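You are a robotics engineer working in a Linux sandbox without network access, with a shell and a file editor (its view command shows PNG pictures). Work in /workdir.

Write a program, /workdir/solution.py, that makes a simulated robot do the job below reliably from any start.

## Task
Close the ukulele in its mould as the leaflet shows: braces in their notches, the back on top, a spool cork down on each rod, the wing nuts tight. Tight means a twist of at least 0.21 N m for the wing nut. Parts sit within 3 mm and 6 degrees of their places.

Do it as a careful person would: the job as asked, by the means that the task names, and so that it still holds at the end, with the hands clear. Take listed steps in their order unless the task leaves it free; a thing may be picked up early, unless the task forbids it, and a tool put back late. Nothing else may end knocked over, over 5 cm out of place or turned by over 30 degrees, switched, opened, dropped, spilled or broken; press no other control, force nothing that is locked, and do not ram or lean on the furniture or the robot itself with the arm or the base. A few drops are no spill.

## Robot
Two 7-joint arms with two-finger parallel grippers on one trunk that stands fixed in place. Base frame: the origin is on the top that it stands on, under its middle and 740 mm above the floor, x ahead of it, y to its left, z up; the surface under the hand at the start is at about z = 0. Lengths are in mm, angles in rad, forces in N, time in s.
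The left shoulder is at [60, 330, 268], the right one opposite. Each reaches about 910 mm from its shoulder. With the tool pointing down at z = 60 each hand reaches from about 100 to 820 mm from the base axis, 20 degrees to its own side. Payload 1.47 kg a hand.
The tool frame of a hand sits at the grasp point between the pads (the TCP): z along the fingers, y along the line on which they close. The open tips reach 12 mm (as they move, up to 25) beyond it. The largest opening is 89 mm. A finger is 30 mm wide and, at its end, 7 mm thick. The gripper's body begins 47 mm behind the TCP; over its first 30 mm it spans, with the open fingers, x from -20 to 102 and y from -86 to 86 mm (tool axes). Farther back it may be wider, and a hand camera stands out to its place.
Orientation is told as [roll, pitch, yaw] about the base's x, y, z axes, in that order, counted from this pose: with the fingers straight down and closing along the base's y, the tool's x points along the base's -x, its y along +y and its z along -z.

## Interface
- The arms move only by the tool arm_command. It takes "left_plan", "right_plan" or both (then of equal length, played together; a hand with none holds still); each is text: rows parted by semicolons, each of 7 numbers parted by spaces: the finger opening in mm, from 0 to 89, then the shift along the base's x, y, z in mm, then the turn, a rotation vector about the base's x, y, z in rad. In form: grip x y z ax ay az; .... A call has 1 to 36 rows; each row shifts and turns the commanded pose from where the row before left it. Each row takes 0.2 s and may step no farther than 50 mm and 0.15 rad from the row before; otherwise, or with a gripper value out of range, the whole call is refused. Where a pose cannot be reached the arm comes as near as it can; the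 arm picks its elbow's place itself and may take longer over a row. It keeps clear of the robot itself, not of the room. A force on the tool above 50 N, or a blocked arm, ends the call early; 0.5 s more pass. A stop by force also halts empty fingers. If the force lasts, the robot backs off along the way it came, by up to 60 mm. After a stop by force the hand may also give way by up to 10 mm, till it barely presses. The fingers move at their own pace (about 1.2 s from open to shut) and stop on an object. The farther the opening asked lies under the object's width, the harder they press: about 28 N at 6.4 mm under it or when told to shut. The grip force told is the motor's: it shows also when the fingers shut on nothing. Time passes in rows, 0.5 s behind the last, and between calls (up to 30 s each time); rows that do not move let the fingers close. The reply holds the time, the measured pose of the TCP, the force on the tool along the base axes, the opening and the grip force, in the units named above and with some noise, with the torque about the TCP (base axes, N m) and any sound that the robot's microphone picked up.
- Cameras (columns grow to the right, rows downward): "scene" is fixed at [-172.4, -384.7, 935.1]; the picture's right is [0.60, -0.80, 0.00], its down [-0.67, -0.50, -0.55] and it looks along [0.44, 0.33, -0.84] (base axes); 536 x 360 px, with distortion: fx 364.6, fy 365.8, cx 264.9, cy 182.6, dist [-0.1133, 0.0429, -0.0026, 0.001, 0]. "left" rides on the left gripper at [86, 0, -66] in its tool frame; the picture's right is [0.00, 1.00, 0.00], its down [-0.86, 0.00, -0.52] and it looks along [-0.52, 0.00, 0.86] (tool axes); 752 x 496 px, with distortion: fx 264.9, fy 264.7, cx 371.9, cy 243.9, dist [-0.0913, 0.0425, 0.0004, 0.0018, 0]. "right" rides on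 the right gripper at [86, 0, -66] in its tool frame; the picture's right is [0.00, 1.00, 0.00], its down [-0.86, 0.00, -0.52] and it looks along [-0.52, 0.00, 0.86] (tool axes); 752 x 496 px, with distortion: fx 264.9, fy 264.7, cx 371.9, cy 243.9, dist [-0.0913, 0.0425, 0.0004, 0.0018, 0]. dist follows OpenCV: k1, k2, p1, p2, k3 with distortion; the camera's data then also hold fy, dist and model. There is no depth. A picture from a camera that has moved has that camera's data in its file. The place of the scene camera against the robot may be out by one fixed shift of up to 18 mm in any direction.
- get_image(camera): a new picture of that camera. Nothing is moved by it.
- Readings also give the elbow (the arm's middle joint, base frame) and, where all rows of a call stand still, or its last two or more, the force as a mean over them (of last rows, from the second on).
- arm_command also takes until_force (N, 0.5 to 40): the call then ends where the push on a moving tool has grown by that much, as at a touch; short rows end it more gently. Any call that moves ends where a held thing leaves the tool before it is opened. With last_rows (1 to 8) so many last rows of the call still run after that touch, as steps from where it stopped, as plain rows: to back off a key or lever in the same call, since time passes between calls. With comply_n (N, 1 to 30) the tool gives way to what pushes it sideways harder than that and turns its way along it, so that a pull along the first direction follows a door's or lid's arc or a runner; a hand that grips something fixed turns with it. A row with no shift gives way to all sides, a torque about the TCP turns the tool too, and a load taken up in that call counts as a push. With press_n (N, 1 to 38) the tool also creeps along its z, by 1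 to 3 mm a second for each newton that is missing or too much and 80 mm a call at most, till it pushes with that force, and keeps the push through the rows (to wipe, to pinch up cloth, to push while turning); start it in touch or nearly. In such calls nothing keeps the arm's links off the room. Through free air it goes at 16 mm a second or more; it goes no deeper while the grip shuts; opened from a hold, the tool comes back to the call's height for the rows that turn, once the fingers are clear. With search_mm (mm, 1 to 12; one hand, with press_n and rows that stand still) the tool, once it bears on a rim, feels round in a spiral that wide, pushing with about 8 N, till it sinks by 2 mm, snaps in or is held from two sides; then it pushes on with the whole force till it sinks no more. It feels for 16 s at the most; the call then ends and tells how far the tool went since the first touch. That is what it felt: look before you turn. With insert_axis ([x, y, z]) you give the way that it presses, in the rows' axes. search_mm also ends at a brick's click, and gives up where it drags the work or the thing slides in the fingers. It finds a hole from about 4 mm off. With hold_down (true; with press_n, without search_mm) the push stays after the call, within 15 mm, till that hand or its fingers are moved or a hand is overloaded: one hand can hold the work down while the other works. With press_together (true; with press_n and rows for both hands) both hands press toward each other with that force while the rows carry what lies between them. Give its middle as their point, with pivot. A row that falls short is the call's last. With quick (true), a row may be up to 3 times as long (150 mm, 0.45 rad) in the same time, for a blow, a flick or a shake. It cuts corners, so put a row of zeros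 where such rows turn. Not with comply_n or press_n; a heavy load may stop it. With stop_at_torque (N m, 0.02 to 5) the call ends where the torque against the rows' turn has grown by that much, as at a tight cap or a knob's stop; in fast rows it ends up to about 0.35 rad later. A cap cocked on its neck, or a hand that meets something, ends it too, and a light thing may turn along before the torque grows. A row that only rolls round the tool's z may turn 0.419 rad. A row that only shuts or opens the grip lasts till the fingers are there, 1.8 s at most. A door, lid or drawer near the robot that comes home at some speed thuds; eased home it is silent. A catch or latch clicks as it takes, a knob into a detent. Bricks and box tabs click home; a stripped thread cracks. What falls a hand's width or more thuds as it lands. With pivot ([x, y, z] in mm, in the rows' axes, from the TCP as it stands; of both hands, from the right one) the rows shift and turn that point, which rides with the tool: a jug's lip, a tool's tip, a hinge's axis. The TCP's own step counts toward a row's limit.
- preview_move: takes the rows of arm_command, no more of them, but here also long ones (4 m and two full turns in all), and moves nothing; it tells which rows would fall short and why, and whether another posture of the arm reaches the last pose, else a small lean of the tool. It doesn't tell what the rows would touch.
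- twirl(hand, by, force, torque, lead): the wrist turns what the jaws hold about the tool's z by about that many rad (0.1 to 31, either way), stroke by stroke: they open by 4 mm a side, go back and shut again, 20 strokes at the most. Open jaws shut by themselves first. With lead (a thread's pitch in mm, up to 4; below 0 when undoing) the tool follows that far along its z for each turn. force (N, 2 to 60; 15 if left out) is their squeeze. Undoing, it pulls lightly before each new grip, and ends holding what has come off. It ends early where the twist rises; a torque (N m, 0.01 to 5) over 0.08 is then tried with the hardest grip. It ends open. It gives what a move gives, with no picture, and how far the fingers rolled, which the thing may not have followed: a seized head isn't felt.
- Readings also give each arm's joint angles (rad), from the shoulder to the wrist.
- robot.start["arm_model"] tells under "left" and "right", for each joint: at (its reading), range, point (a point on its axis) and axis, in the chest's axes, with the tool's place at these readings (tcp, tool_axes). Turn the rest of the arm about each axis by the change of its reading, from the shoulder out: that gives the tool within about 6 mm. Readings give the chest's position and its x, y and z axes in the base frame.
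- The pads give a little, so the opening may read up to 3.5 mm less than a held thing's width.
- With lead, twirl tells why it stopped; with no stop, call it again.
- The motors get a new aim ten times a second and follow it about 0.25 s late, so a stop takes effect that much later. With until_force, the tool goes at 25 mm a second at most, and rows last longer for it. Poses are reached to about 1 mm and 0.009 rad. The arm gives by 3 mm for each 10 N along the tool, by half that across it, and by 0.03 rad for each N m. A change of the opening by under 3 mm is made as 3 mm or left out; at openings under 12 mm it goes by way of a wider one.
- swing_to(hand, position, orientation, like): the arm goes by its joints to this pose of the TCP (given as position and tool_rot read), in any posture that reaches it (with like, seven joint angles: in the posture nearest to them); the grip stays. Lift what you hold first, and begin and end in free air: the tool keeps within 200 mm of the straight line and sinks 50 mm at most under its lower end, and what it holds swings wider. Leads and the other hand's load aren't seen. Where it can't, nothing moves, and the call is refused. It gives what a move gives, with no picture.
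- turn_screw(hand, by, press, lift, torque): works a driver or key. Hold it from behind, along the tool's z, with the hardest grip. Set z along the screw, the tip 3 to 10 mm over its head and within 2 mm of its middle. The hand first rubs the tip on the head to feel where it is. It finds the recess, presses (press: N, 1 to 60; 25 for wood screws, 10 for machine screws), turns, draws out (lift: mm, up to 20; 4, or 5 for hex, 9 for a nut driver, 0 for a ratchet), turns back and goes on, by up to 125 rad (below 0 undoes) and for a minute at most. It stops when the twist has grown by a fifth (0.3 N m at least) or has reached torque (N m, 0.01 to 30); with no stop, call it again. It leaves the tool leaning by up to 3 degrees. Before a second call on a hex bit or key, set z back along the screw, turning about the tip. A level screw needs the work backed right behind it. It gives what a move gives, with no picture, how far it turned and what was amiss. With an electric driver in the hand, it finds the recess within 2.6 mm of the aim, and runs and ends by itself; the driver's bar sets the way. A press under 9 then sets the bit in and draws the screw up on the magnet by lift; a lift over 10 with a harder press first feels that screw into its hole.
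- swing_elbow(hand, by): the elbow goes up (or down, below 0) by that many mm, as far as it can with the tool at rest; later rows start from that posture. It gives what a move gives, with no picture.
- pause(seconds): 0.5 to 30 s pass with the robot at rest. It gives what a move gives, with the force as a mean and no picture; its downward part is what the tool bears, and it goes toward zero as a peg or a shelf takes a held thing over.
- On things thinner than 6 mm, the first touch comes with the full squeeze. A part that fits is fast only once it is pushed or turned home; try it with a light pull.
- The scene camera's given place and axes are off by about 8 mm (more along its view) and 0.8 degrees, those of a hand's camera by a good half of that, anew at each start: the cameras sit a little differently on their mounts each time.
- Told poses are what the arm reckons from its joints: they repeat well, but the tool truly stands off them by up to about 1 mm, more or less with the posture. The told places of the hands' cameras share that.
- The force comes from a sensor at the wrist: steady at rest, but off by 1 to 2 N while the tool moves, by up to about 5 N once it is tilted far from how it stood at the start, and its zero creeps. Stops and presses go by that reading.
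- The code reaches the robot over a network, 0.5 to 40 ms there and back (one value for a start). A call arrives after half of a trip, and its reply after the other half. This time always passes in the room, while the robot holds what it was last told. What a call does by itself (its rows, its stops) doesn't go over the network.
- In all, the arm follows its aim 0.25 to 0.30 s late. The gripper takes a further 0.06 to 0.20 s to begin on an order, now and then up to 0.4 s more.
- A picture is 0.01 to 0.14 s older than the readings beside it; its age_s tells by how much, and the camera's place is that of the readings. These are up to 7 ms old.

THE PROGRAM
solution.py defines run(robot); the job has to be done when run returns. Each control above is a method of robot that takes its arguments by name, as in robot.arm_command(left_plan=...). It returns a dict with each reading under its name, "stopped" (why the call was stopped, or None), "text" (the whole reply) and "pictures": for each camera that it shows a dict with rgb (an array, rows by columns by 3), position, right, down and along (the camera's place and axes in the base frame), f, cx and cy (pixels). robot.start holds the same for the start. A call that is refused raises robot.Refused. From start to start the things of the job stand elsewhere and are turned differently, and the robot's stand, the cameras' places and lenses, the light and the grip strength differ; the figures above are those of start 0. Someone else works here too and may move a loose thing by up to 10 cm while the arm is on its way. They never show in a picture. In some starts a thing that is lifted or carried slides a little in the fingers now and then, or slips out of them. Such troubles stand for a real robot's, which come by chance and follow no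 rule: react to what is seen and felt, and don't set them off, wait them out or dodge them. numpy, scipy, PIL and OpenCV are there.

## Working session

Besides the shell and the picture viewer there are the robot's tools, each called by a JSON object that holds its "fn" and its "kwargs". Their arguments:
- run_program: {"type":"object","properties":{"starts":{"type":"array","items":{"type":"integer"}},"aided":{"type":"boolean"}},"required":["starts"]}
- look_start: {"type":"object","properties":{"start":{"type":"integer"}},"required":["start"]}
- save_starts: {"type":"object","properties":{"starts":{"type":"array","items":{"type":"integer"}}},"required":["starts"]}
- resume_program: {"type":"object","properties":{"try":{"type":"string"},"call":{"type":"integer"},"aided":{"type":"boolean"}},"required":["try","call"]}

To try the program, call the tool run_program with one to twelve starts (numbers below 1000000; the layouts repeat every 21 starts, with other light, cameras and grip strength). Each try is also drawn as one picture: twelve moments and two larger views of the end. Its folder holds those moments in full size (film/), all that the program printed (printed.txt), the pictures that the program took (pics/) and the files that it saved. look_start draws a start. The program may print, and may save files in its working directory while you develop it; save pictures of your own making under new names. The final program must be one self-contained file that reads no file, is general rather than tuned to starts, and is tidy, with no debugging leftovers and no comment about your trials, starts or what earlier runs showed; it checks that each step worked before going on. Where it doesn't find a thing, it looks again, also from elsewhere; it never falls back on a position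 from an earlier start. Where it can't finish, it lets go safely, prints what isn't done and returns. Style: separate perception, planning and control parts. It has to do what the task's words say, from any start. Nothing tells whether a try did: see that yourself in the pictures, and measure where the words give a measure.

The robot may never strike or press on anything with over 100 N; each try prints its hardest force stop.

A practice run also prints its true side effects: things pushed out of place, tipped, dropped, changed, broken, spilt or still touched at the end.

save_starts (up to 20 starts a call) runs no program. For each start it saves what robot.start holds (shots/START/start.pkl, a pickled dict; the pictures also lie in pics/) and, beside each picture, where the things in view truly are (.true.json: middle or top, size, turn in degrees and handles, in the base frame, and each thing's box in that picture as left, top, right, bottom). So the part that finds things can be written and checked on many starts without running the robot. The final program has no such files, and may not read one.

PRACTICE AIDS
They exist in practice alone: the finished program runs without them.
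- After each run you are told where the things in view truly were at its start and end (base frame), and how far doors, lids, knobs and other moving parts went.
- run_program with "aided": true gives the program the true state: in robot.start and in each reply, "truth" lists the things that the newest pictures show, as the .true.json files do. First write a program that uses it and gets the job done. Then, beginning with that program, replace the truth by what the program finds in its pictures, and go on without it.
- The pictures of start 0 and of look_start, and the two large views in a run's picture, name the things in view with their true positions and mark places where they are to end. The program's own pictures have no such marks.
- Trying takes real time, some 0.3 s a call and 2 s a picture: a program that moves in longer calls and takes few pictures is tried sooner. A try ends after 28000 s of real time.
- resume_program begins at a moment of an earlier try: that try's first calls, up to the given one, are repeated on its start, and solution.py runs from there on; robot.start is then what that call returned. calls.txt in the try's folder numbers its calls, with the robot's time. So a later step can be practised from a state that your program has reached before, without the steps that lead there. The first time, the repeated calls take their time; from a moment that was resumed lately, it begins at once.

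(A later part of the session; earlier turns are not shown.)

```bash
cd /workdir && cat src/66_moves.py src/70_hand.py
```

```text
# ======================================================================================
# Planning: moves of parts
# ======================================================================================

@dataclass(eq=False)
class Reach:
    """A pose of an arm's tool, the shift from there to where it comes in, and its posture at that point."""
    arm: Arm
    pose: np.ndarray
    approach: np.ndarray
    joints: np.ndarray
    cost: float


@dataclass(eq=False)
class Delivery:
    """Where a held part goes: into a seat, down on the bench as the part `laid`, or to the other hand's move."""
    reach: Reach
    cost: float
    seat: Seat = None
    laid: Part = None
    passed: 'Move' = None


@dataclass(eq=False)
class Move:
    """Taking a part and delivering it."""
    part: Part
    grasp: Grasp
    reach: Reach
    delivery: Delivery
    cost: float


def cheapest(options, work_out, patience, most=200):
    """Works out options, each with its least cost, from the cheapest on, till some have worked."""
    found = []
    for least, option in sorted(options, key=lambda option: option[0])[:most]:
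        if not np.isfinite(least) or len(found) >= patience or any(least > result.cost for result in found):
            break
        result = work_out(least, option)
        if result is not None:
            found.append(result)
    return min(found, key=lambda result: result.cost, default=None)


class Planner:
    """Chooses the hand, the grasp and the postures that bring a part toward one of the open seats."""

    RELAY_COST = 3.0

    def __init__(self, movers, mould, floor, seats, on_mat, shunned):
        self.movers, self.mould, self.floor, self.seats, self.shunned = movers, mould, floor, seats, shunned
        self.space, self.on_mat = movers[0].space, on_mat
        self.fixed = np.unique(np.vstack([mover.others for mover in movers]), axis=0)
        self.depots = self.open_spots()
        for name in ('into_seat', 'onto_bench', 'to_other_hand', 'from_depot'):
            setattr(self, name, functools.cache(getattr(self, name)))

    def open_spots(self):
        """Frames on the mat, well apart, with much room round them, and a cost for each."""
        spots = around(place(self.mould), 450, 10).at(0).reshape(-1, 3)
        spots = spots[self.on_mat(spots) & (spots[:, 0] > 60)]
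        room, high_room = self.space.clearance(spots + Z), self.space.clearance(spots + 60 * Z)
        from_robot = np.min([norm(spots[:, :2] - foot[:2]) - radius for foot, radius in
                             [(CAMERA_POST[0], 130)] + [(mover.arm.points[0], 260) for mover in self.movers]], 0)
        costs = (np.maximum(55 - room, 0) / 25 + np.maximum(120 - high_room, 0) / 60 + np.maximum(-from_robot, 0) / 40
                 + norm(spots - place(self.mould)) / 1000)
        kept = []
        for i in np.argsort(np.where(room > 32, costs, np.inf))[:1500]:
            if room[i] > 32 and len(kept) < 24 and all(norm(spots[i] - spots[j]) > 40 for j in kept):
                kept.append(i)
        return [(costs[i], pose(spots[i]) @ turn(Z, yaw)) for i in kept for yaw in np.radians(range(0, 360, 30))]

    def tightness(self, poses, opening, blades=True):
        """A cost for little room round the tool at each pose; infinite where there is none."""
        balls, gap = tool_balls(opening), self.movers[0].tool_gap
        body = balls[balls[:, 3] > BLADE]
        middles = body[:, :3] @ transposed(poses[:, :3, :3]) + poses[:, None, :3, 3]
        body = np.minimum(gap(poses, body), ball_gaps(middles, body[:, 3], self.fixed[:, :3], self.fixed[:, 3]) - 6)
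        tips = gap(poses, balls[balls[:, 3] <= BLADE]) if blades else 5
        cost = np.interp(body, (-2, 6, 25), (5, 1.5, 0)) + np.interp(tips, (0.3, 1.5, 4), (2, 0.7, 0))
        return np.where((body > -2) & (tips > 0.3), cost, np.inf)

    def distrust(self, mover, poses):
        """A cost for each pose that is like one at which this arm has failed before."""
        cost = np.zeros(len(poses))
        for tried in self.shunned:
            near = norm(poses[:, :3, 3] - place(tried.pose)) < 25
            alike = (poses[:, :3, :3] * tried.pose[:3, :3]).sum((1, 2)) > 1 + 2 * math.cos(0.2)
            cost += (tried.arm is mover.arm) * near * (0.3 + 1.5 * alike)
        return cost

    def reach(self, mover, T, balls, cost, roll=0.0):
        """The best way for an arm to come straight down to a pose, or None."""
        hovers = np.array([90, 130, 180, 240, 300])
        gaps = np.minimum(mover.tool_gap(np.array([shift(z=z) @ T for z in hovers]), balls), 26)
        for hover in sorted({hovers[gaps.argmax()], hovers[0]}, reverse=True):
            path = [shift(z=z) @ T for z in np.linspace(hover, 0, 2 + hover // 60)]
            postures, costs = mover.postures(path, balls[:len(OPEN_TOOL)], roll)
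            if len(costs):
                costs = costs + 0.05 * mover.travel(mover.joints, postures) + (26 - gaps[hovers == hover][0]) / 10
                return Reach(mover.arm, T, hover * Z, postures[costs.argmin()], cost + costs.min())
        return None

    def into_seat(self, mover, kind, grasp):
        """The best seat for a part in that grasp. Over a nut's seat the tool needs room to turn."""
        rolls = np.linspace(0, NUT_ROLL, 9) if kind is NUT else np.zeros(1)
        options = []
        for seat in self.seats:
            for yaw in seat.yaws if seat.kind is kind else ():
                T = self.mould @ seat.pose @ turn(Z, yaw) @ grasp.tool
                poses = np.array([shift(z=-12 * (kind is NUT)) @ T @ turn(Z, roll) for roll in rolls])
                cost = self.tightness(poses, (BY_THE_HUB if kind is NUT else grasp).opening, blades=kind is not NUT).max()
                far = max(norm(place(T) - mover.arm.points[0]) - 450, 0)
                options.append((cost + far / 300 + self.distrust(mover, T[None])[0], (seat, T)))

        def work_out(cost, option):
            reach = self.reach(mover, option[1], laden_balls(kind, grasp, grasp.width), cost, rolls[-1])
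            return reach and Delivery(reach, reach.cost, seat=option[0])

        return cheapest(options, work_out, 8)

    def from_depot(self, kind, rest, index, relays):
        return self.move(Part(kind, self.depots[index][1] @ kind.rests[rest], rest), relays, patience=2)

    def onto_bench(self, mover, kind, rest, grasp, relays, side):
        """The best open spot to put a part down on, from which it can go on with so many more relays.

        It is better not carried over the mould, but left on the side (of y) that it comes from."""
        touching = kind.rests[rest]
        if grasp.use == 'stand':
            rest, rim = UPRIGHT, kind.shape.solids[0][:, 1].max()
            touching = shift(0, -rim) @ turn(X, math.pi / 2 - STAND_UP) @ shift(0, rim) @ kind.rests[rest]
        relay_cost = self.RELAY_COST * (3 if rest == TIPPED else 1)  # that one has yet to be rolled back
        rest = min(rest, LYING)
        outline = part_balls(Part(kind, kind.rests[rest]))[:, :3] * (1, 1, 0)
        costs, frames = (np.array(column) for column in zip(*self.depots))
        room = self.space.clearance(outline @ transposed(frames[:, :3, :3]) + frames[:, None, :3, 3]).min(1)
        poses = frames @ touching @ grasp.tool
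        wrist = norm((poses[:, :3, 3] - 200 * poses[:, :3, 2] - mover.arm.points[0])[:, :2])
        costs = (costs + np.where(room > 15, np.maximum(35 - room, 0) / 20, np.inf) + abs(wrist - 380) / 250
                 + self.tightness(poses, grasp.opening) + self.distrust(mover, poses)
                 + 0.6 * (side * (frames[:, 1, 3] - place(self.mould)[1]) < 0))

        def work_out(cost, index):
            reach = self.reach(mover, poses[index], laden_balls(kind, grasp, grasp.width), cost)
            onward = reach and self.from_depot(kind, rest, index, relays)
            return onward and Delivery(reach, reach.cost / 2 + onward.cost + relay_cost, laid=onward.part)

        return cheapest(zip(costs, range(len(costs))), work_out, 3, 60)

    def to_other_hand(self, mover, kind, grasp):
        """Where both hands can meet, each leaning away from the other, to pass a brace on."""
        other = self.movers[mover is self.movers[0]]
        balls, options = laden_balls(kind, grasp, grasp.width), []
        for spot, yaw, taken in itertools.product(corners((220, 300, 380), range(-160, 161, 80), (140, 210, 290)),
                                                  (0, math.pi), receiving_grasps(kind, grasp)):
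            for roll in np.radians((45, 135, 225, 315)):
                T = pose(spot) @ turn(Z, yaw) @ turn(X, roll)
                ways = [(T @ g.tool)[:3, 2] * (1, np.sign(m.arm.points[0, 1]), 1) for g, m in ((grasp, mover), (taken, other))]
                if np.max(ways, 0)[1:].max() < 0:
                    cost = spot[2] / 200 + abs(spot[1]) / 200 + np.maximum(60 - self.space.clearance(spot * (1, 1, 0)), 0) / 60
                    options.append((cost, (T, taken)))

        def work_out(cost, option):
            T, taken = option
            if min(mover.tool_gap(T @ grasp.tool, balls), mover.tool_gap(T @ taken.tool, OPEN_TOOL)) < 30:
                return None
            postures, costs = mover.postures([T @ grasp.tool], balls, margin=25)
            if not len(costs):
                return None
            offer = Reach(mover.arm, T @ grasp.tool, np.zeros(3), postures[0], cost + costs[0])
            beside = Mover(other.arm, other.joints, self.space, mover.arm.all_balls(offer.joints, tool_balls(grasp.width)))
            postures, costs = beside.postures([T @ taken.tool @ shift(z=-z) for z in (80, 40, 0)],
                                              tool_balls(taken.opening), margin=4)
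            onward = len(costs) and self.onto_bench(other, kind, UPRIGHT, taken, 0, 0)
            if not onward:
                return None
            reach = Reach(other.arm, T @ taken.tool, -80 * (T @ taken.tool)[:3, 2], postures[0], costs[0])
            passed = Move(Part(kind, T), taken, reach, onward, reach.cost + onward.cost)
            return Delivery(offer, offer.cost + passed.cost, passed=passed)

        return cheapest(options, work_out, 3)

    def deliver(self, mover, part, grasp, relays):
        """The best delivery for a part in a grasp; with relays it is put down so many times on its way."""
        if not relays:
            return self.into_seat(mover, part.kind, grasp)
        if relays == 1 and grasp.use == 'pass':
            return self.to_other_hand(mover, part.kind, grasp)
        side = np.sign(place(part.pose)[1] - place(self.mould)[1])
        return self.onto_bench(mover, part.kind, part.rest, grasp, relays - 1, side)

    def move(self, part, relays, patience=5):
        """The best move for a part, with so many relays, or None."""
        uses = ({'seat'} if not relays else {'stand', 'pass'} if relays == 1 and part.rest else {'seat', 'carry', 'pass'})
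        grasps = [grasp for grasp in grasps_of(part.kind, part.rest) if grasp.use in uses]
        yaws = np.radians(range(0, 360, 15)) if part.kind is SPOOL and part.rest == UPRIGHT else [0]
        options = []
        for opening in {grasp.opening for grasp in grasps}:
            group = [(grasp, yaw) for grasp in grasps if grasp.opening == opening for yaw in yaws]
            poses = np.array([part.pose @ turn(Z, yaw) @ grasp.tool for grasp, yaw in group])
            costs = self.tightness(poses, opening)
            options += [(grasp.cost + cost, (mover, grasp, T)) for mover in self.movers
                        for (grasp, _), T, cost in zip(group, poses, costs + self.distrust(mover, poses))
                        if norm(place(T) - 200 * T[:3, 2] - mover.arm.points[0]) < 760]

        def work_out(cost, option):
            mover, grasp, T = option
            reach = self.reach(mover, T, laden_balls(part.kind, grasp, grasp.opening), cost)
            delivery = reach and self.deliver(mover, part, grasp, relays)
            return delivery and Move(part, grasp, reach, delivery, reach.cost + delivery.cost)

        return cheapest(options, work_out, 2 if relays else patience)

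    def can_slide(self, part, way):
        """Whether nothing stands in the way of a part that slides by a shift of its spot's frame."""
        flat = part_balls(Part(part.kind, part.kind.rests[part.rest]))[:, :3] * (1, 1, 0)
        swept = np.vstack([flat + share * way for share in np.linspace(0, 1, 20)])
        swept = carry(part.spot, swept[(abs(swept) > abs(flat).max(0) + 10).any(1)] + 2 * Z)
        from_robot = ball_gaps(swept, np.zeros(len(swept)), self.fixed[:, :3], self.fixed[:, 3]) if len(swept) else np.inf
        return bool(from_robot > 10 and (self.on_mat(swept) & (self.space.clearance(swept) > 2.5)).all())

    def drag(self, part, relays):
        """The best way to drag a part to where it can go on with so many more relays, or None."""
        (ways, grasps), balls, options = drags_of(part.kind, part.rest), tool_balls(0), []
        rest = min(part.rest, LYING)
        for way in ways:
            offset = part.spot[:3, :3] @ way * (1, 1, 0)
            there = Part(part.kind, shift(*offset) @ part.spot @ part.kind.rests[rest], rest)
            onward = self.can_slide(part, way) and self.move(there, relays, patience=2)
            for grasp in grasps if onward else ():
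                poses = np.array([shift(*share * offset) @ part.pose @ grasp.tool for share in np.linspace(0, 1, 15)])
                tips = np.vstack([carry(T, balls[balls[:, 3] == 0, :3]) for T in poses])
                if (tips[:, 2] > self.floor.height(tips) + 1.5).all():
                    cost = grasp.cost + onward.cost + norm(way) / 150 + self.tightness(shift(z=4) @ poses, 0).max()
                    options += [(cost + self.distrust(mover, poses[:1])[0], (mover, grasp, poses, there))
                                for mover in self.movers]

        def work_out(cost, option):
            mover, grasp, poses, there = option
            hover = 90 * Z
            path = [shift(*hover) @ poses[0], *poses[::7], shift(*hover) @ poses[-1]]
            postures, costs = mover.postures(path, balls)
            if not len(costs):
                return None
            start, end = (Reach(mover.arm, T, hover, postures[0], costs[0]) for T in (poses[0], poses[-1]))
            return Move(part, grasp, start, Delivery(end, cost, laid=there), cost + costs[0] + self.RELAY_COST / 2)

        return cheapest(options, work_out, 4)

    def best_move(self, parts):
        """The cheapest move for any of the parts, or None. More relays are tried only if that is dear."""
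        best = None
        for relays, part in itertools.product(range(3), parts):
            if best is None or best.cost > 2.5 + (self.RELAY_COST + 2) * relays:
                moves = [best, self.move(part, relays), relays and self.drag(part, relays - 1)]
                best = min(filter(None, moves), key=lambda move: move.cost, default=None)
        return best


# ======================================================================================
# Control: one hand
# ======================================================================================

class Trouble(Exception):
    """A step went otherwise than planned."""


class Refusal(Trouble):
    """The robot would not do what it was told, and nothing moved."""


class Hand:
    """One arm with its gripper and its camera. A held part has its pose in the tool frame."""

    def __init__(self, robot, name, readings):
        self.robot, self.name, self.readings = robot, name, readings
        chest = pose(readings['chest position'], np.array(readings['chest axes']).T)
        self.arm = Arm(readings['arm_model'][name], chest, mirrored=name == 'left')
        self.camera = Camera()
        self.told_aim = self.told_pose
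        self.grip = FULLY_OPEN
        self.held = self.grasp = None

    def reading(self, name):
        return np.array(self.readings[f'{self.name}_{name}'])

    @property
    def told_pose(self):
        roll, pitch, yaw = self.reading('tool_rot')
        return tool_pose(self.reading('position'), yaw, pitch, roll)

    @property
    def pose(self):
        return self.camera.frame @ self.told_pose

    @property
    def aim(self):
        """The pose that the arm was last told to take; the next rows count from there."""
        return self.camera.frame @ self.told_aim

    @property
    def joints(self):
        return self.reading('joint angles')

    @property
    def opening(self):
        return float(self.reading('opening'))

    @property
    def tool_balls(self):
        return np.vstack([tool_balls(self.opening)] + ([part_balls(self.held)] if self.held else []))

    @property
    def balls(self):
        return self.arm.all_balls(self.joints, self.tool_balls)

    def call(self, control, **arguments):
        """Runs one of the robot's controls; gives why it was stopped, or None."""
        try:
            self.readings.update(getattr(self.robot, control)(**arguments))
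        except self.robot.Refused as refusal:
            raise Refusal(f'{control} was refused: {refusal}') from refusal
        return self.readings['stopped']

    def check_hold(self):
        if self.held and self.opening < 1.5:
            raise Trouble(f'the {self.held.kind.name} has slipped out')

    def play(self, rows, **options):
        """Plays rows, each a shift and a rotation vector; gives why that was stopped, or None."""
        plan = '; '.join(' '.join(f'{value:.5f}' for value in (self.grip, *row)) for row in rows)
        stopped = self.call('arm_command', **{self.name + '_plan': plan}, **options)
        path, reached = [self.told_aim], self.told_pose
        for step in map(twist, np.repeat(rows, 20, 0) / 20):
            path.append(pose(place(path[-1]) + place(step), step[:3, :3] @ path[-1][:3, :3]))
        if stopped and 'until_force' in options:
            self.told_aim = min(path, key=lambda T: norm(place(T) - place(reached)))
        else:
            self.told_aim = reached if stopped or 'press_n' in options else path[-1]
        if not is_like(self.told_aim, reached, 8, 0.1):
            self.told_aim = reached
        self.check_hold()
        return stopped

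        if opening != self.grip:
            self.grip = opening
            self.play(np.zeros((1, 6)))

    def glide(self, *targets, step=30.0, turn_step=0.12, **options):
        """Moves along straight lines, so many mm and rad a row; gives why it was stopped, or None."""
        rows = []
        for start, target in zip((self.aim,) + targets, targets):
            offset, rotation = difference(start, target)
            count = min(36 // len(targets), 1 + int(max(norm(offset) / step, norm(rotation) / turn_step)))
            rows += [np.r_[offset, rotation] / count] * count
        return self.play(rows, **options)

    def move_to(self, target, step=30.0):
        """Glides to a pose that has to be reached."""
        stopped = self.glide(target, step=step)
        if stopped or not is_like(self.pose, target, 4, 0.05):
            raise Trouble(f'the {self.name} hand fell short: {stopped}')

    def withdraw(self, offset):
        """Shifts the tool into freer air, as far as the arm can."""
        if self.glide(shift(*offset) @ self.aim):
            raise Trouble(f'the {self.name} hand was stopped: {self.readings["stopped"]}')

    def feel_down(self, target, above, below, step, force):
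        """Lowers the tool from above a pose to below it, until it touches; gives how far above it came to rest."""
        self.glide(shift(z=above) @ target, shift(z=-below) @ target, step=step, until_force=force)
        return place(self.pose)[2] - place(target)[2]

    def mean(self, name, count=1):
        """A reading at rest, as the mean of several."""
        values = []
        for _ in range(count):
            self.play(np.zeros((1, 6)))
            values.append(self.reading(name))
        return np.mean(values, 0)

    def swing(self, joints):
        T = self.arm.forward(joints)
        angles = Rotation.from_matrix((T @ POINTING_DOWN)[:3, :3]).as_euler('xyz')
        stopped = self.call('swing_to', hand=self.name, position=place(T).tolist(), orientation=angles.tolist(),
                            like=joints.tolist())
        self.told_aim = T if is_like(T, self.told_pose, 3, 0.03) and not stopped else self.told_pose
        self.check_hold()
        if stopped:
            raise Trouble(f'the {self.name} arm was stopped: {stopped}')

    def picture(self, other_balls):
        data = self.robot.get_image(camera=self.name)['pictures'][self.name]
        own_balls = self.balls[:len(ARM_BALLS)][self.arm.ball_links < 5]
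        return Picture(data, self.camera, self.told_pose, self.opening, np.vstack([CAMERA_POST, own_balls, other_balls]))
```

```bash
cd /workdir && cat src/75_rig.py
```

```text
# ======================================================================================
# Control: both arms, and looking around
# ======================================================================================

class Rig:
    """Moves the two arms over the bench and keeps what their cameras have found."""

    def __init__(self, robot):
        readings = dict(robot.start)
        self.hands = [Hand(robot, name, readings) for name in ('right', 'left')]
        self.rng = np.random.default_rng(0)
        self.start_balls = np.vstack([hand.balls for hand in self.hands])
        self.bench = self.blank_bench()
        self.mould = None
        self.parts = []
        self.lost = []
        self.surveys = 0
        self.space = None
        self.update_space()

    def blank_bench(self):
        return Bench([hand.arm.points[0] for hand in self.hands], self.start_balls)

    def update_space(self):
        self.space = Space(self.bench.grid, self.bench.heights(self.mould, self.parts))

    def other(self, hand):
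        return self.hands[hand is self.hands[0]]

    def hand_of(self, reach):
        return self.hands[reach.arm is self.hands[1].arm]

    def mover(self, hand):
        return Mover(hand.arm, hand.joints, self.space, self.other(hand).balls)

    def lone_mover(self, hand):
        """A mover that counts on the other arm to make way."""
        return Mover(hand.arm, hand.joints, self.space, self.other(hand).balls[:len(ARM_BALLS)][:FIXED_BALLS])

    def swing(self, hand, joints):
        """Swings an arm along a free route, and finds another if it strays; tells whether it got there."""
        def follows(q):
            hand.swing(q)
            return abs(hand.joints - q).max() < 0.3

        for attempt in range(3):
            route = self.mover(hand).route(hand.joints, joints, hand.tool_balls, self.rng, direct=not attempt)
            try:
                if route is None or all(map(follows, route)):
                    return route is not None
            except Refusal:
                continue
        return False

    def make_way(self, hand, balls, wanted):
        """Draws an arm in, so that it keeps the wanted gap to some balls if it can."""
        def gap(q):
            own = hand.arm.all_balls(q, hand.tool_balls)[FIXED_BALLS:]
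            return min(wanted, ball_gaps(own[:, :3], own[:, 3], balls[:, :3], balls[:, 3]))

        present = gap(hand.joints)
        if present >= wanted:
            return
        mover = self.mover(hand)
        options = [q for q in waiting_postures(mover) if mover.gap(q, hand.tool_balls) > 35 and gap(q) > present + 5]
        options.sort(key=lambda q: abs(q[0]) / 2 + mover.travel(hand.joints, q) / 4 - gap(q) / 20)
        for q in options[:4]:
            if self.swing(hand, q):
                return

    def go(self, hand, joints, approach=np.zeros(3)):
        """Brings an arm into a posture; the other arm makes way for it and for its approach from there."""
        balls = hand.arm.all_balls(joints, hand.tool_balls)[FIXED_BALLS:]
        needed = [balls, balls - (*approach, 0)]
        self.make_way(self.other(hand), np.vstack(needed), 70)
        if self.swing(hand, joints):
            return
        on_the_way = [hand.arm.all_balls(q, hand.tool_balls) for q in np.linspace(hand.joints, joints, 6)]
        self.make_way(self.other(hand), np.vstack(needed + on_the_way), 200)
        if not self.swing(hand, joints):
            raise Trouble(f'no way for the {hand.name} arm')

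    def back_out(self, hand):
        """Lifts a hand that is down among the things."""
        mover = self.mover(hand)
        for height in range(0, 200, 15):
            if mover.tool_gap(shift(z=height) @ hand.pose, hand.tool_balls) > 25 and place(hand.pose)[2] + height > 100:
                break
        if height:
            hand.glide(shift(z=height) @ hand.pose, step=10, until_force=15)

    def look(self, hand):
        return hand.picture(self.other(hand).balls)

    def view(self, hands, target, eye, yaw):
        """Pictures a target from about the given eye, with the first hand that suits; None if none can."""
        best = None
        for rank, hand in enumerate(hands):
            mover, balls = self.lone_mover(hand), hand.tool_balls
            for cost, T in sorted(views_of(target, eye, yaw), key=lambda view: view[0]):
                if best and best[0] < cost + rank + 0.5:
                    break
                if mover.tool_gap(T, balls) > 30:
                    postures, costs = mover.postures([T], balls, margin=25)
                    costs = costs + cost + rank + 0.15 * mover.travel(hand.joints, postures)
                    if len(costs) and (not best or costs.min() < best[0]):
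                        best = costs.min(), hand, postures[costs.argmin()]
        if not best:
            return None
        _, hand, joints = best
        try:
            self.go(hand, joints)
        except Trouble:
            return None
        return self.look(hand)

    def chart(self, picture, pictures):
        if picture is not None:
            pictures.append(picture)
            self.bench.carve(picture)
            self.update_space()

    def find_the_mould(self):
        """First pictures from high up, along the bench until one shows the mould."""
        pictures = []
        for hand in self.hands:
            hand.withdraw(max(0, TALLEST + 70 - place(hand.pose)[2]) * Z)
        for turn_of, y in enumerate((-130, 150, -400, 450, 100, 650)):
            hand = self.hands[turn_of % 2]
            picture = self.view([hand], (300, y, 0), (300, y, 450), 0)
            if picture is not None and not hand.camera.mat_colour.any():
                learn_mat_colour(hand.camera, [picture])
            self.chart(picture, pictures)
            self.mould = find_mould(pictures[-2:]) if turn_of else None
            if self.mould is not None and self.confirm_mould(pictures):
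                return pictures
        raise Trouble('the mould is not to be seen')

    def confirm_mould(self, pictures):
        """Finds the mould again from right above, since a far view can mistake its place."""
        for _ in range(3):
            guess = place(self.mould)
            self.chart(self.view(self.nearer_first(guess), guess, guess + (-30, 0, 430), 0), pictures)
            self.mould = find_mould(pictures[-1:])
            if self.mould is None or norm(place(self.mould) - guess) < 25:
                break
        return self.mould is not None

    def nearer_first(self, target):
        return self.hands[::1 if target[1] < 40 else -1]

    def survey(self):
        """Pictures of the bench all round the mould."""
        pictures = []
        for target, eye, yaw in survey_plan(self.mould, self.surveys):
            self.chart(self.view(self.nearer_first(target), target, eye, yaw), pictures)
        self.surveys += 1
        return pictures

    def calibrate(self, pictures):
        """Looks at the mould from all sides to learn how each camera sits, then draws the map anew."""
        reckoned = {}
        for hand in self.hands[::-1]:
            for yaw in np.radians((90, 0, -90, 180)):
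                self.chart(self.view([hand], place(self.mould), place(self.mould) + (-30, 0, 300), yaw), pictures)
            own = [picture for picture in pictures if picture.camera is hand.camera]
            learn_mat_colour(hand.camera, own)
            reckoned[hand] = calibrate(hand.camera, own, self.mould)
        nearest = reckoned[min(self.hands, key=lambda hand: norm(hand.arm.points[0] - place(self.mould)))]
        self.mould = shift(z=-place(nearest)[2]) @ nearest
        for hand in self.hands:
            hand.camera.frame = shift(*place(self.mould) - place(reckoned[hand]))
        if np.median([agreement(MOULD, picture, self.mould) for picture in pictures[-8:]]) < 0.45:
            raise Trouble('the pictures do not agree on where the mould is')
        self.bench = self.blank_bench()
        for picture in pictures:
            self.bench.carve(picture)

    def on_mat(self, points):
        return within(self.bench.mat_outline()[:, :2], points[:, :2])

    @property
    def floor(self):
        tops = [(convex_outline(part.points), 4) for part in self.parts if part.kind is BRACE_REST]
        tops += [(convex_outline(carry(self.mould, BOARD)), BOARD_TOP)]
        for kind, outline in ((BACK, body_line(4, 2.5)), (SPOOL, circle(19, 9))):
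            lids = [carry(part.pose, outline) for part in self.parts if part.kind is kind and place(part.pose)[2] > RIM]
            tops += [(lid, round(lid[0, 2], 1)) for lid in lids]
        return Floor(tops)

    def take_stock(self, kind, pictures, grid):
        """Adds the missing parts of a kind that the pictures show; a nut may also lie on the mould."""
        def missing(like):
            return sum(part.kind is like for part in self.parts) < like.count

        before, floor = len(self.parts), self.floor
        for level in sorted({0} | {top for _, top in floor.tops if kind is NUT and top >= BOARD_TOP}):
            for part in find_parts(kind, pictures, grid, floor, level) if kind in BRACES or missing(kind) else ():
                if (missing(part.kind) and self.on_mat(place(part.pose)[None])[0]
                        and not any(overlaps(other, part) for other in self.parts)):
                    self.parts.append(part)
                    self.bench.take_out(part, pictures)
        self.update_space()
        return len(self.parts) > before

    def add(self, part):
        self.parts.append(part)
        self.update_space()

    def remove(self, part):
        self.parts.remove(part)
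        self.update_space()

    def lose(self, part):
        self.remove(part)
        self.lost.append((part.kind, place(part.spot)))

    def sight(self, part, pictures):
        """Moves a known part to where new pictures show it; tells whether it is still about there."""
        pictures = [picture for picture in pictures if shows_enough(picture, part)]
        seen = seen_again(part, pictures, self.floor) if pictures else part
        if seen is None:
            self.lose(part)
            return False
        part.pose, part.rest, part.belief = seen.pose, seen.rest, seen.belief
        self.update_space()
        return True

    def look_for(self, kind, near=None):
        """Looks for a missing part round where it was last, or all over the bench; tells whether it is found."""
        if near is None:
            return self.take_stock(kind, self.survey(), self.work_area)
        pictures, first = [], self.rng.uniform(0, 2 * math.pi)
        for yaw in first + np.arange(4) * math.pi / 2:
            eye = near * (1, 1, 0) + carry(turn(Z, yaw), (80, 0, 320))
            self.chart(self.view(self.nearer_first(near), near, eye, yaw), pictures)
            if len(pictures) > 1 and self.take_stock(kind, pictures, around(near, 280, 2)):
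                return True
        return False

    @property
    def work_area(self):
        y = place(self.mould)[1]
        return Grid((-60, y - 520), (760, y + 480), 2)

    def explore(self):
        pictures = self.find_the_mould()
        pictures += self.survey()
        self.calibrate(pictures)
        for kind in (BRACE_REST, BRACES[0], BACK, SPOOL, NUT):
            self.take_stock(kind, pictures, self.work_area)
```

```bash
cd /workdir && cat src/77_handling.py src/80_job.py
```

```text
# ======================================================================================
# Control: taking parts and putting them down
# ======================================================================================

def close_on(hand, part, grasp):
    """Shuts the fingers on a part; they centre it and square it to the pads."""
    planned = inverse(grasp.tool)
    x, _, z = place(inverse(hand.pose) @ part.pose) - place(planned)
    hand.set_grip(0)
    may_turn = part.kind is NUT and part.rest != UPRIGHT
    least, most = (10, 35) if may_turn else (max(grasp.width - 2.5, 1.5), grasp.width + 2)
    if not least < hand.opening < most:
        hand.set_grip(max(grasp.opening, round(hand.opening + 6)))
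        raise Trouble(f'the fingers missed the {part.kind.name}')
    hand.held, hand.grasp = Part(part.kind, shift(x, 0, z) @ planned, part.rest), grasp


def let_go(hand):
    hand.held = None
    hand.set_grip(max(hand.grasp.opening, round(hand.opening + 9)))


def look_at_held(rig, hand):
    """Learns from a picture how the part sits in the fingers; these hide a nut."""
    picture = rig.look(hand)
    if hand.held.kind is not NUT:
        seen = in_fingers(hand.held, picture)
        if seen.belief > 0.55:
            hand.held = seen


def come_down(rig, hand, move):
    """Lowers the tool to a part, after a look from above and one from close by; tells whether it got there.

    It stays up if the part has gone, or if that lies so differently that the move is better planned anew."""
    part, grasp, reach = move.part, move.grasp, move.reach
    on_spot, rest = inverse(part.spot) @ reach.pose, part.rest
    hand.set_grip(grasp.opening)
    rig.go(hand, reach.joints, reach.approach)
    pictures = [rig.look(hand)]
    hand.move_to(shift(z=42) @ reach.pose)
    if not rig.sight(part, pictures + [rig.look(hand)]):
        return False
    target = part.spot @ on_spot
    suits = is_like(target, reach.pose, 12, 0.35) if part.examined else part.rest == rest and is_like(target, reach.pose, 4, 0.15)
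    part.examined = not suits
    if suits and hand.feel_down(target, 24, grasp.sink, step=2.5 if grasp.sink else 5, force=3 if grasp.sink else 4) > 4:
        raise Trouble(f'something is in the way at the {part.kind.name}')
    return suits


def pick(rig, hand, move):
    """Takes a part and lifts it; tells whether it lay as planned."""
    part, grasp = move.part, move.grasp
    if not come_down(rig, hand, move):
        return False
    if hand.readings['stopped']:
        hand.withdraw((0.3 + finger_reach(grasp.width) - finger_reach(grasp.opening)) * Z)
    close_on(hand, part, grasp)
    rig.remove(part)
    hand.withdraw(move.reach.approach)
    look_at_held(rig, hand)
    return True


def drag(rig, hand, move):
    """Presses the shut fingers lightly on a part and draws it along; the next look shows how far it came."""
    part, laid = move.part, move.delivery.laid
    way, planned = place(move.delivery.reach.pose) - place(move.reach.pose), part.spot
    if not come_down(rig, hand, move):
        return
    if not hand.readings['stopped']:
        raise Trouble(f'the fingers missed the {part.kind.name}')
    moved = part.spot @ inverse(planned)
    hand.glide(shift(*moved[:3, :3] @ way) @ hand.aim, step=min(6, norm(way) / 10), press_n=4, insert_axis=[0, 0, -1])
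    rig.remove(part)
    rig.add(replace(laid, pose=moved @ laid.pose))
    hand.withdraw(move.delivery.reach.approach)


def tool_for(hand, goal, height):
    """The tool's pose that has the held part so far above its goal."""
    return shift(z=height) @ goal @ inverse(hand.held.pose)


def lay(rig, hand, delivery):
    """Puts the held part down on the bench."""
    reach = delivery.reach
    rig.go(hand, reach.joints, reach.approach)
    hand.move_to(shift(z=30) @ reach.pose)
    hand.feel_down(reach.pose, 12, 6, step=2.5, force=2.5)
    let_go(hand)
    rig.add(replace(delivery.laid))
    hand.withdraw(reach.approach)


def pass_on(rig, hand, delivery):
    """Holds a part out to the other hand, which takes it."""
    move, other = delivery.passed, rig.other(hand)
    other.set_grip(move.grasp.opening)
    rig.go(hand, delivery.reach.joints)
    look_at_held(rig, hand)
    hand.move_to(tool_for(hand, move.part.pose, 0))
    if not rig.swing(other, move.reach.joints):
        raise Trouble(f'no way for the {other.name} arm')
    hand.check_hold()
    offered = replace(hand.held, pose=hand.pose @ hand.held.pose, rest=move.part.rest)
    rig.look(other)
    target = offered.pose @ move.grasp.tool
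    try:
        if other.glide(target @ shift(z=-30), target, step=5, until_force=5):
            raise Trouble('the hands are in the way of each other')
        close_on(other, offered, move.grasp)
    except Trouble:
        other.glide(target @ shift(z=-80))
        raise
    let_go(hand)
    hand.withdraw(-80 * hand.aim[:3, 2])


def come_over_seat(rig, hand, delivery):
    """Brings the held part over its seat; gives the pose that it is to have there."""
    reach, seat = delivery.reach, delivery.seat
    goal = reach.pose @ inverse(hand.grasp.tool)
    rig.go(hand, reach.joints, reach.approach)
    hand.move_to(tool_for(hand, goal, seat.entry + 25))
    look_at_held(rig, hand)
    return goal


def lower_onto(hand, goal, entry, force):
    """Lowers the held part toward its goal until it touches; gives how far above the goal that is."""
    return hand.feel_down(tool_for(hand, goal, 0), entry + 3, 4, step=2.5, force=force)


def asides_for(kind):
    """The small shifts to try in turn when a part meets an edge. The pads leave a brace unsure along its length."""
    if kind in BRACES:
        return np.array([(0, 0, 0), (0.9, 0, 0), (-0.9, 0, 0), (1.8, 0, 0), (-1.8, 0, 0), (0, 0.8, 0), (0, -0.8, 0),
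                         (2.7, 0, 0), (-2.7, 0, 0)])
    return np.vstack([np.zeros(3), circle(1.2, count=3 if kind is SPOOL else 6)])


def insert(rig, hand, delivery):
    """Lowers the held part into its seat; where it meets an edge, it feels for the way in."""
    seat, goal = delivery.seat, come_over_seat(rig, hand, delivery)
    for aside in asides_for(seat.kind):
        aim = goal @ shift(*aside)
        high = lower_onto(hand, aim, seat.entry, 3.5)
        if seat.kind is SPOOL and abs(high - seat.entry) < 6:
            hand.play(np.zeros((3, 6)), press_n=9, search_mm=5, insert_axis=[0, 0, -1])
            high = place(hand.pose @ hand.held.pose)[2] - place(goal)[2]
        elif 1.5 < high < seat.entry - 6:
            high = hand.feel_down(tool_for(hand, aim, 0), high, 4, step=1.5, force=7)
        if abs(high) < 2.5:
            break
        hand.move_to(tool_for(hand, aim, max(seat.entry, high) + 4))
    else:
        raise Trouble(f'the {seat.kind.name} does not go into its place')
    let_go(hand)
    seat.part, seat.done = Part(seat.kind, goal), True
    rig.add(seat.part)
    hand.withdraw(delivery.reach.approach)
    if seat.kind is not SPOOL and in_seat(seat.part, rig.look(hand)) < 0.3:
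        recheck(rig, seat)


def recheck(rig, seat):
    """A part that was felt to go home doesn't show there: its seat is open again if it shows somewhere else."""
    rig.remove(seat.part)
    if rig.look_for(seat.kind, place(seat.part.pose)) and any(part.kind is seat.kind for part in rig.parts):
        seat.part, seat.done = None, False
        raise Trouble(f'the {seat.kind.name} has not stayed in its place')
    rig.add(seat.part)


# ======================================================================================
# Control: the wing nuts
# ======================================================================================

THREAD_PITCH = 1.0
NUT_TRAVEL = 6.0  # from the rod's tip down to the spool
TIGHT = 0.44  # N m, well over the least twist that counts
NUT_STIFFNESS = 0.9  # N m for each rad that a nut turns after it has met its spool


def screw_rows(angle):
    """Rows that turn the tool clockwise, as seen from above, and follow the thread."""
    count = 1 + int(abs(angle) / 0.4)
    return np.tile((0, 0, -THREAD_PITCH * angle / (2 * math.pi), 0, 0, -angle), (count, 1)) / count


def thread_holds(hand):
    """Pulls lightly at a nut: the hand does not rise if the thread has taken it."""
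    start, height = hand.aim, place(hand.pose)[2]
    hand.glide(shift(z=height + 3 - place(start)[2]) @ start)
    risen = place(hand.pose)[2] - height
    hand.glide(shift(z=height - place(start)[2]) @ start)
    return risen < 1.2


def start_nut(rig, hand, delivery):
    """Sets the held nut on its rod and gives it half a turn, till the thread holds it."""
    goal = come_over_seat(rig, hand, delivery)
    for aside in (0, 1.5, -1.5):
        aim = goal @ shift(aside)
        high = lower_onto(hand, aim, 0, 3)
        if not -3 < high < 6:
            break
        hand.play(np.vstack([(0, 0, -0.8, 0, 0, 0), screw_rows(math.pi)]))
        if thread_holds(hand):
            hand.held = None
            delivery.seat.part = Part(NUT, shift(z=-NUT_TRAVEL) @ goal)
            rig.add(delivery.seat.part)
            return
        hand.withdraw(6 * Z)
        hand.play(screw_rows(-math.pi))
    raise Trouble('the wing nut does not take on its thread')


def tighten(hand, room, zero):
    """Turns a gripped nut on in small steps, by so many rad at most; tells whether it is tight."""
    while True:
        felt = hand.reading('ft_torque')[2] - zero
        if felt > TIGHT - 0.08:
            felt = hand.mean('ft_torque', 4)[2] - zero
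        if felt > TIGHT or room < 0.03:
            return felt > TIGHT
        angle = min(room, np.clip((TIGHT + 0.02 - felt) / NUT_STIFFNESS, 0.04, 0.2))
        hand.play(screw_rows(angle))
        room -= angle


def run_down(hand, start):
    """Turns a started nut down by its hub, half a turn at a time from the tool's pose start on, till it is tight.

    Tells whether there is a nut on the rod."""
    def turned():
        return NUT_ROLL / 2 - wrap(heading(hand.aim) - heading(start) + NUT_ROLL / 2)

    for _ in range(18):
        hand.set_grip(BY_THE_HUB.opening)
        back = np.r_[place(start) - place(hand.aim), 0, 0, min(turned(), math.pi)]
        hand.play(np.tile(back / 9, (9, 1)))
        zero = hand.reading('ft_torque')[2]
        hand.set_grip(0)
        if 4 < hand.opening < 8:
            return False
        if not 10 < hand.opening < 35:
            raise Trouble('the fingers missed the hub of the wing nut')
        before = hand.pose
        while turned() < math.pi - 0.02 and hand.play(screw_rows(math.pi - turned()), stop_at_torque=0.12):
            if tighten(hand, min(1.0, NUT_ROLL - turned()), zero):
                return True
        if hand.pose[:3, 0] @ before[:3, 0] < -0.98:  # the nut's axis lies midway between the ends of a half turn
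            start = shift(*((place(before) + place(hand.pose)) / 2 - place(start))[:2] / 2) @ start
    raise Trouble('the wing nut does not get tight')


def screw_on(rig, hand, delivery):
    """Screws the held nut onto its rod, or goes on with one that is there."""
    seat, reach = delivery.seat, delivery.reach
    start = pose(place(rig.mould @ seat.pose @ shift(z=-NUT_TRAVEL) @ BY_THE_HUB.tool), reach.pose[:3, :3])
    if hand.held:
        start_nut(rig, hand, delivery)
    else:
        hand.set_grip(BY_THE_HUB.opening)
        rig.go(hand, reach.joints, reach.approach)
        hand.move_to(shift(z=35) @ start)
        if hand.feel_down(start, 20, 0, step=4, force=4) > 2:
            raise Trouble('something is in the way at the rod')
    seat.done = run_down(hand, start)
    if seat.done:
        seat.part.pose = hand.pose @ inverse(BY_THE_HUB.tool)
        rig.update_space()
    else:
        rig.lose(seat.part)
        seat.part = None
    hand.set_grip(BY_THE_HUB.opening)
    hand.withdraw(reach.approach)


# ======================================================================================
# Control: the job
# ======================================================================================

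class Job:
    """Fills the seats step by step. Each move is planned anew from what is known at that time."""

    PATIENCE = 30  # so many moves in a row that fill no seat end the job

    def __init__(self, robot):
        self.rig = Rig(robot)
        self.steps = seats_by_step()
        self.shunned = []

    def planner(self, seats):
        rig = self.rig
        return Planner([rig.lone_mover(hand) for hand in rig.hands], rig.mould, rig.floor, seats, rig.on_mat,
                       self.shunned)

    def loose_parts(self, seats):
        seated = [seat.part for step in self.steps for seat in step]
        return [part for part in self.rig.parts if part not in seated and any(seat.kind is part.kind for seat in seats)]

    def attempt(self, action, plan):
        """Carries out a move or a delivery; its pose is shunned from now on if that goes wrong."""
        try:
            return action(self.rig, self.rig.hand_of(plan.reach), plan)
        except Trouble:
            self.shunned.append(plan.reach)
            raise

    def deliver(self, delivery):
        if delivery.passed:
            self.attempt(pass_on, delivery)
            self.deliver(delivery.passed.delivery)
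        else:
            self.attempt(lay if delivery.laid else screw_on if delivery.seat.kind is NUT else insert, delivery)

    def note_nuts_on_rods(self, seats):
        """A nut that slipped out may have come to stand on its rod."""
        for seat, part in itertools.product(seats, self.loose_parts(seats)):
            if seat.kind is NUT and part.rest == UPRIGHT and norm(place(part.pose) - place(self.rig.mould @ seat.pose)) < 8:
                seat.part = part

    def advance(self, seats):
        """One move toward filling one of the seats."""
        self.note_nuts_on_rods(seats)
        started = [seat for seat in seats if seat.part]
        if started:
            planner = self.planner(started)
            deliveries = [planner.into_seat(mover, NUT, BY_THE_HUB) for mover in planner.movers]
            if not any(deliveries):
                raise Trouble('the wing nut is out of reach')
            self.deliver(min(filter(None, deliveries), key=lambda delivery: delivery.cost))
            return
        move = self.planner(seats).best_move(self.loose_parts(seats))
        if move is None:
            self.search(seats[0].kind)
        elif move.grasp.use == 'drag':
            self.attempt(drag, move)
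        elif self.attempt(pick, move):
            self.deliver(move.delivery)

    def search(self, kind):
        """Looks over the whole bench, for parts that are missing and for more room round the others."""
        if not self.rig.look_for(kind):
            raise Trouble(f'no {kind.name} that can be taken is to be seen')

    def put_away(self, hand):
        planner = self.planner([seat for step in self.steps for seat in step if not seat.done])
        mover = planner.movers[hand is self.rig.hands[1]]
        for relays in range(3):
            delivery = planner.onto_bench(mover, hand.held.kind, hand.held.rest, hand.grasp, relays, 0)
            if delivery:
                self.attempt(lay, delivery)
                return
        raise Trouble(f'there is no place to put the {hand.held.kind.name} down')

    def tidy_up(self):
        """Brings the hands into free air, and puts down what they still hold."""
        rig = self.rig
        for hand in rig.hands:
            if hand.held:
                hand.call('pause', seconds=1)
            if hand.held and hand.opening < 1.5:
                rig.lost.append((hand.held.kind, place(hand.pose) * (1, 1, 0)))
                hand.held = None
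            if not hand.held and hand.grip == 0:
                hand.set_grip(BY_THE_HUB.opening)
            rig.back_out(hand)
        for hand in rig.hands:
            if hand.held:
                self.put_away(hand)

    def work(self):
        moves = 0
        for step in self.steps:
            while seats := [seat for seat in step if not seat.done]:
                if moves > self.PATIENCE:
                    raise Trouble(f'no {seats[0].kind.name} gets into its place')
                try:
                    self.tidy_up()
                    while self.rig.lost:
                        self.rig.look_for(*self.rig.lost.pop())
                    self.advance(seats)
                except Trouble as trouble:
                    print(f'Trying again: {trouble}')
                moves = 0 if any(seat.done for seat in seats) else moves + 1

    def retire(self):
        self.tidy_up()
        over_mould = np.array([(*place(self.rig.mould)[:2], z, 160) for z in (100, 300)])
        for hand in self.rig.hands:
            self.rig.make_way(hand, over_mould, 30)


def run(robot):
    job = Job(robot)
    try:
        job.rig.explore()
        try:
            job.work()
        finally:
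            job.retire()
    except Trouble as trouble:
        print(f'Giving up: {trouble}')
    left = [seat.kind.name for step in job.steps for seat in step if not seat.done]
    print('Not in place: ' + ', '.join(left) if left else 'The ukulele is closed and clamped.')
```

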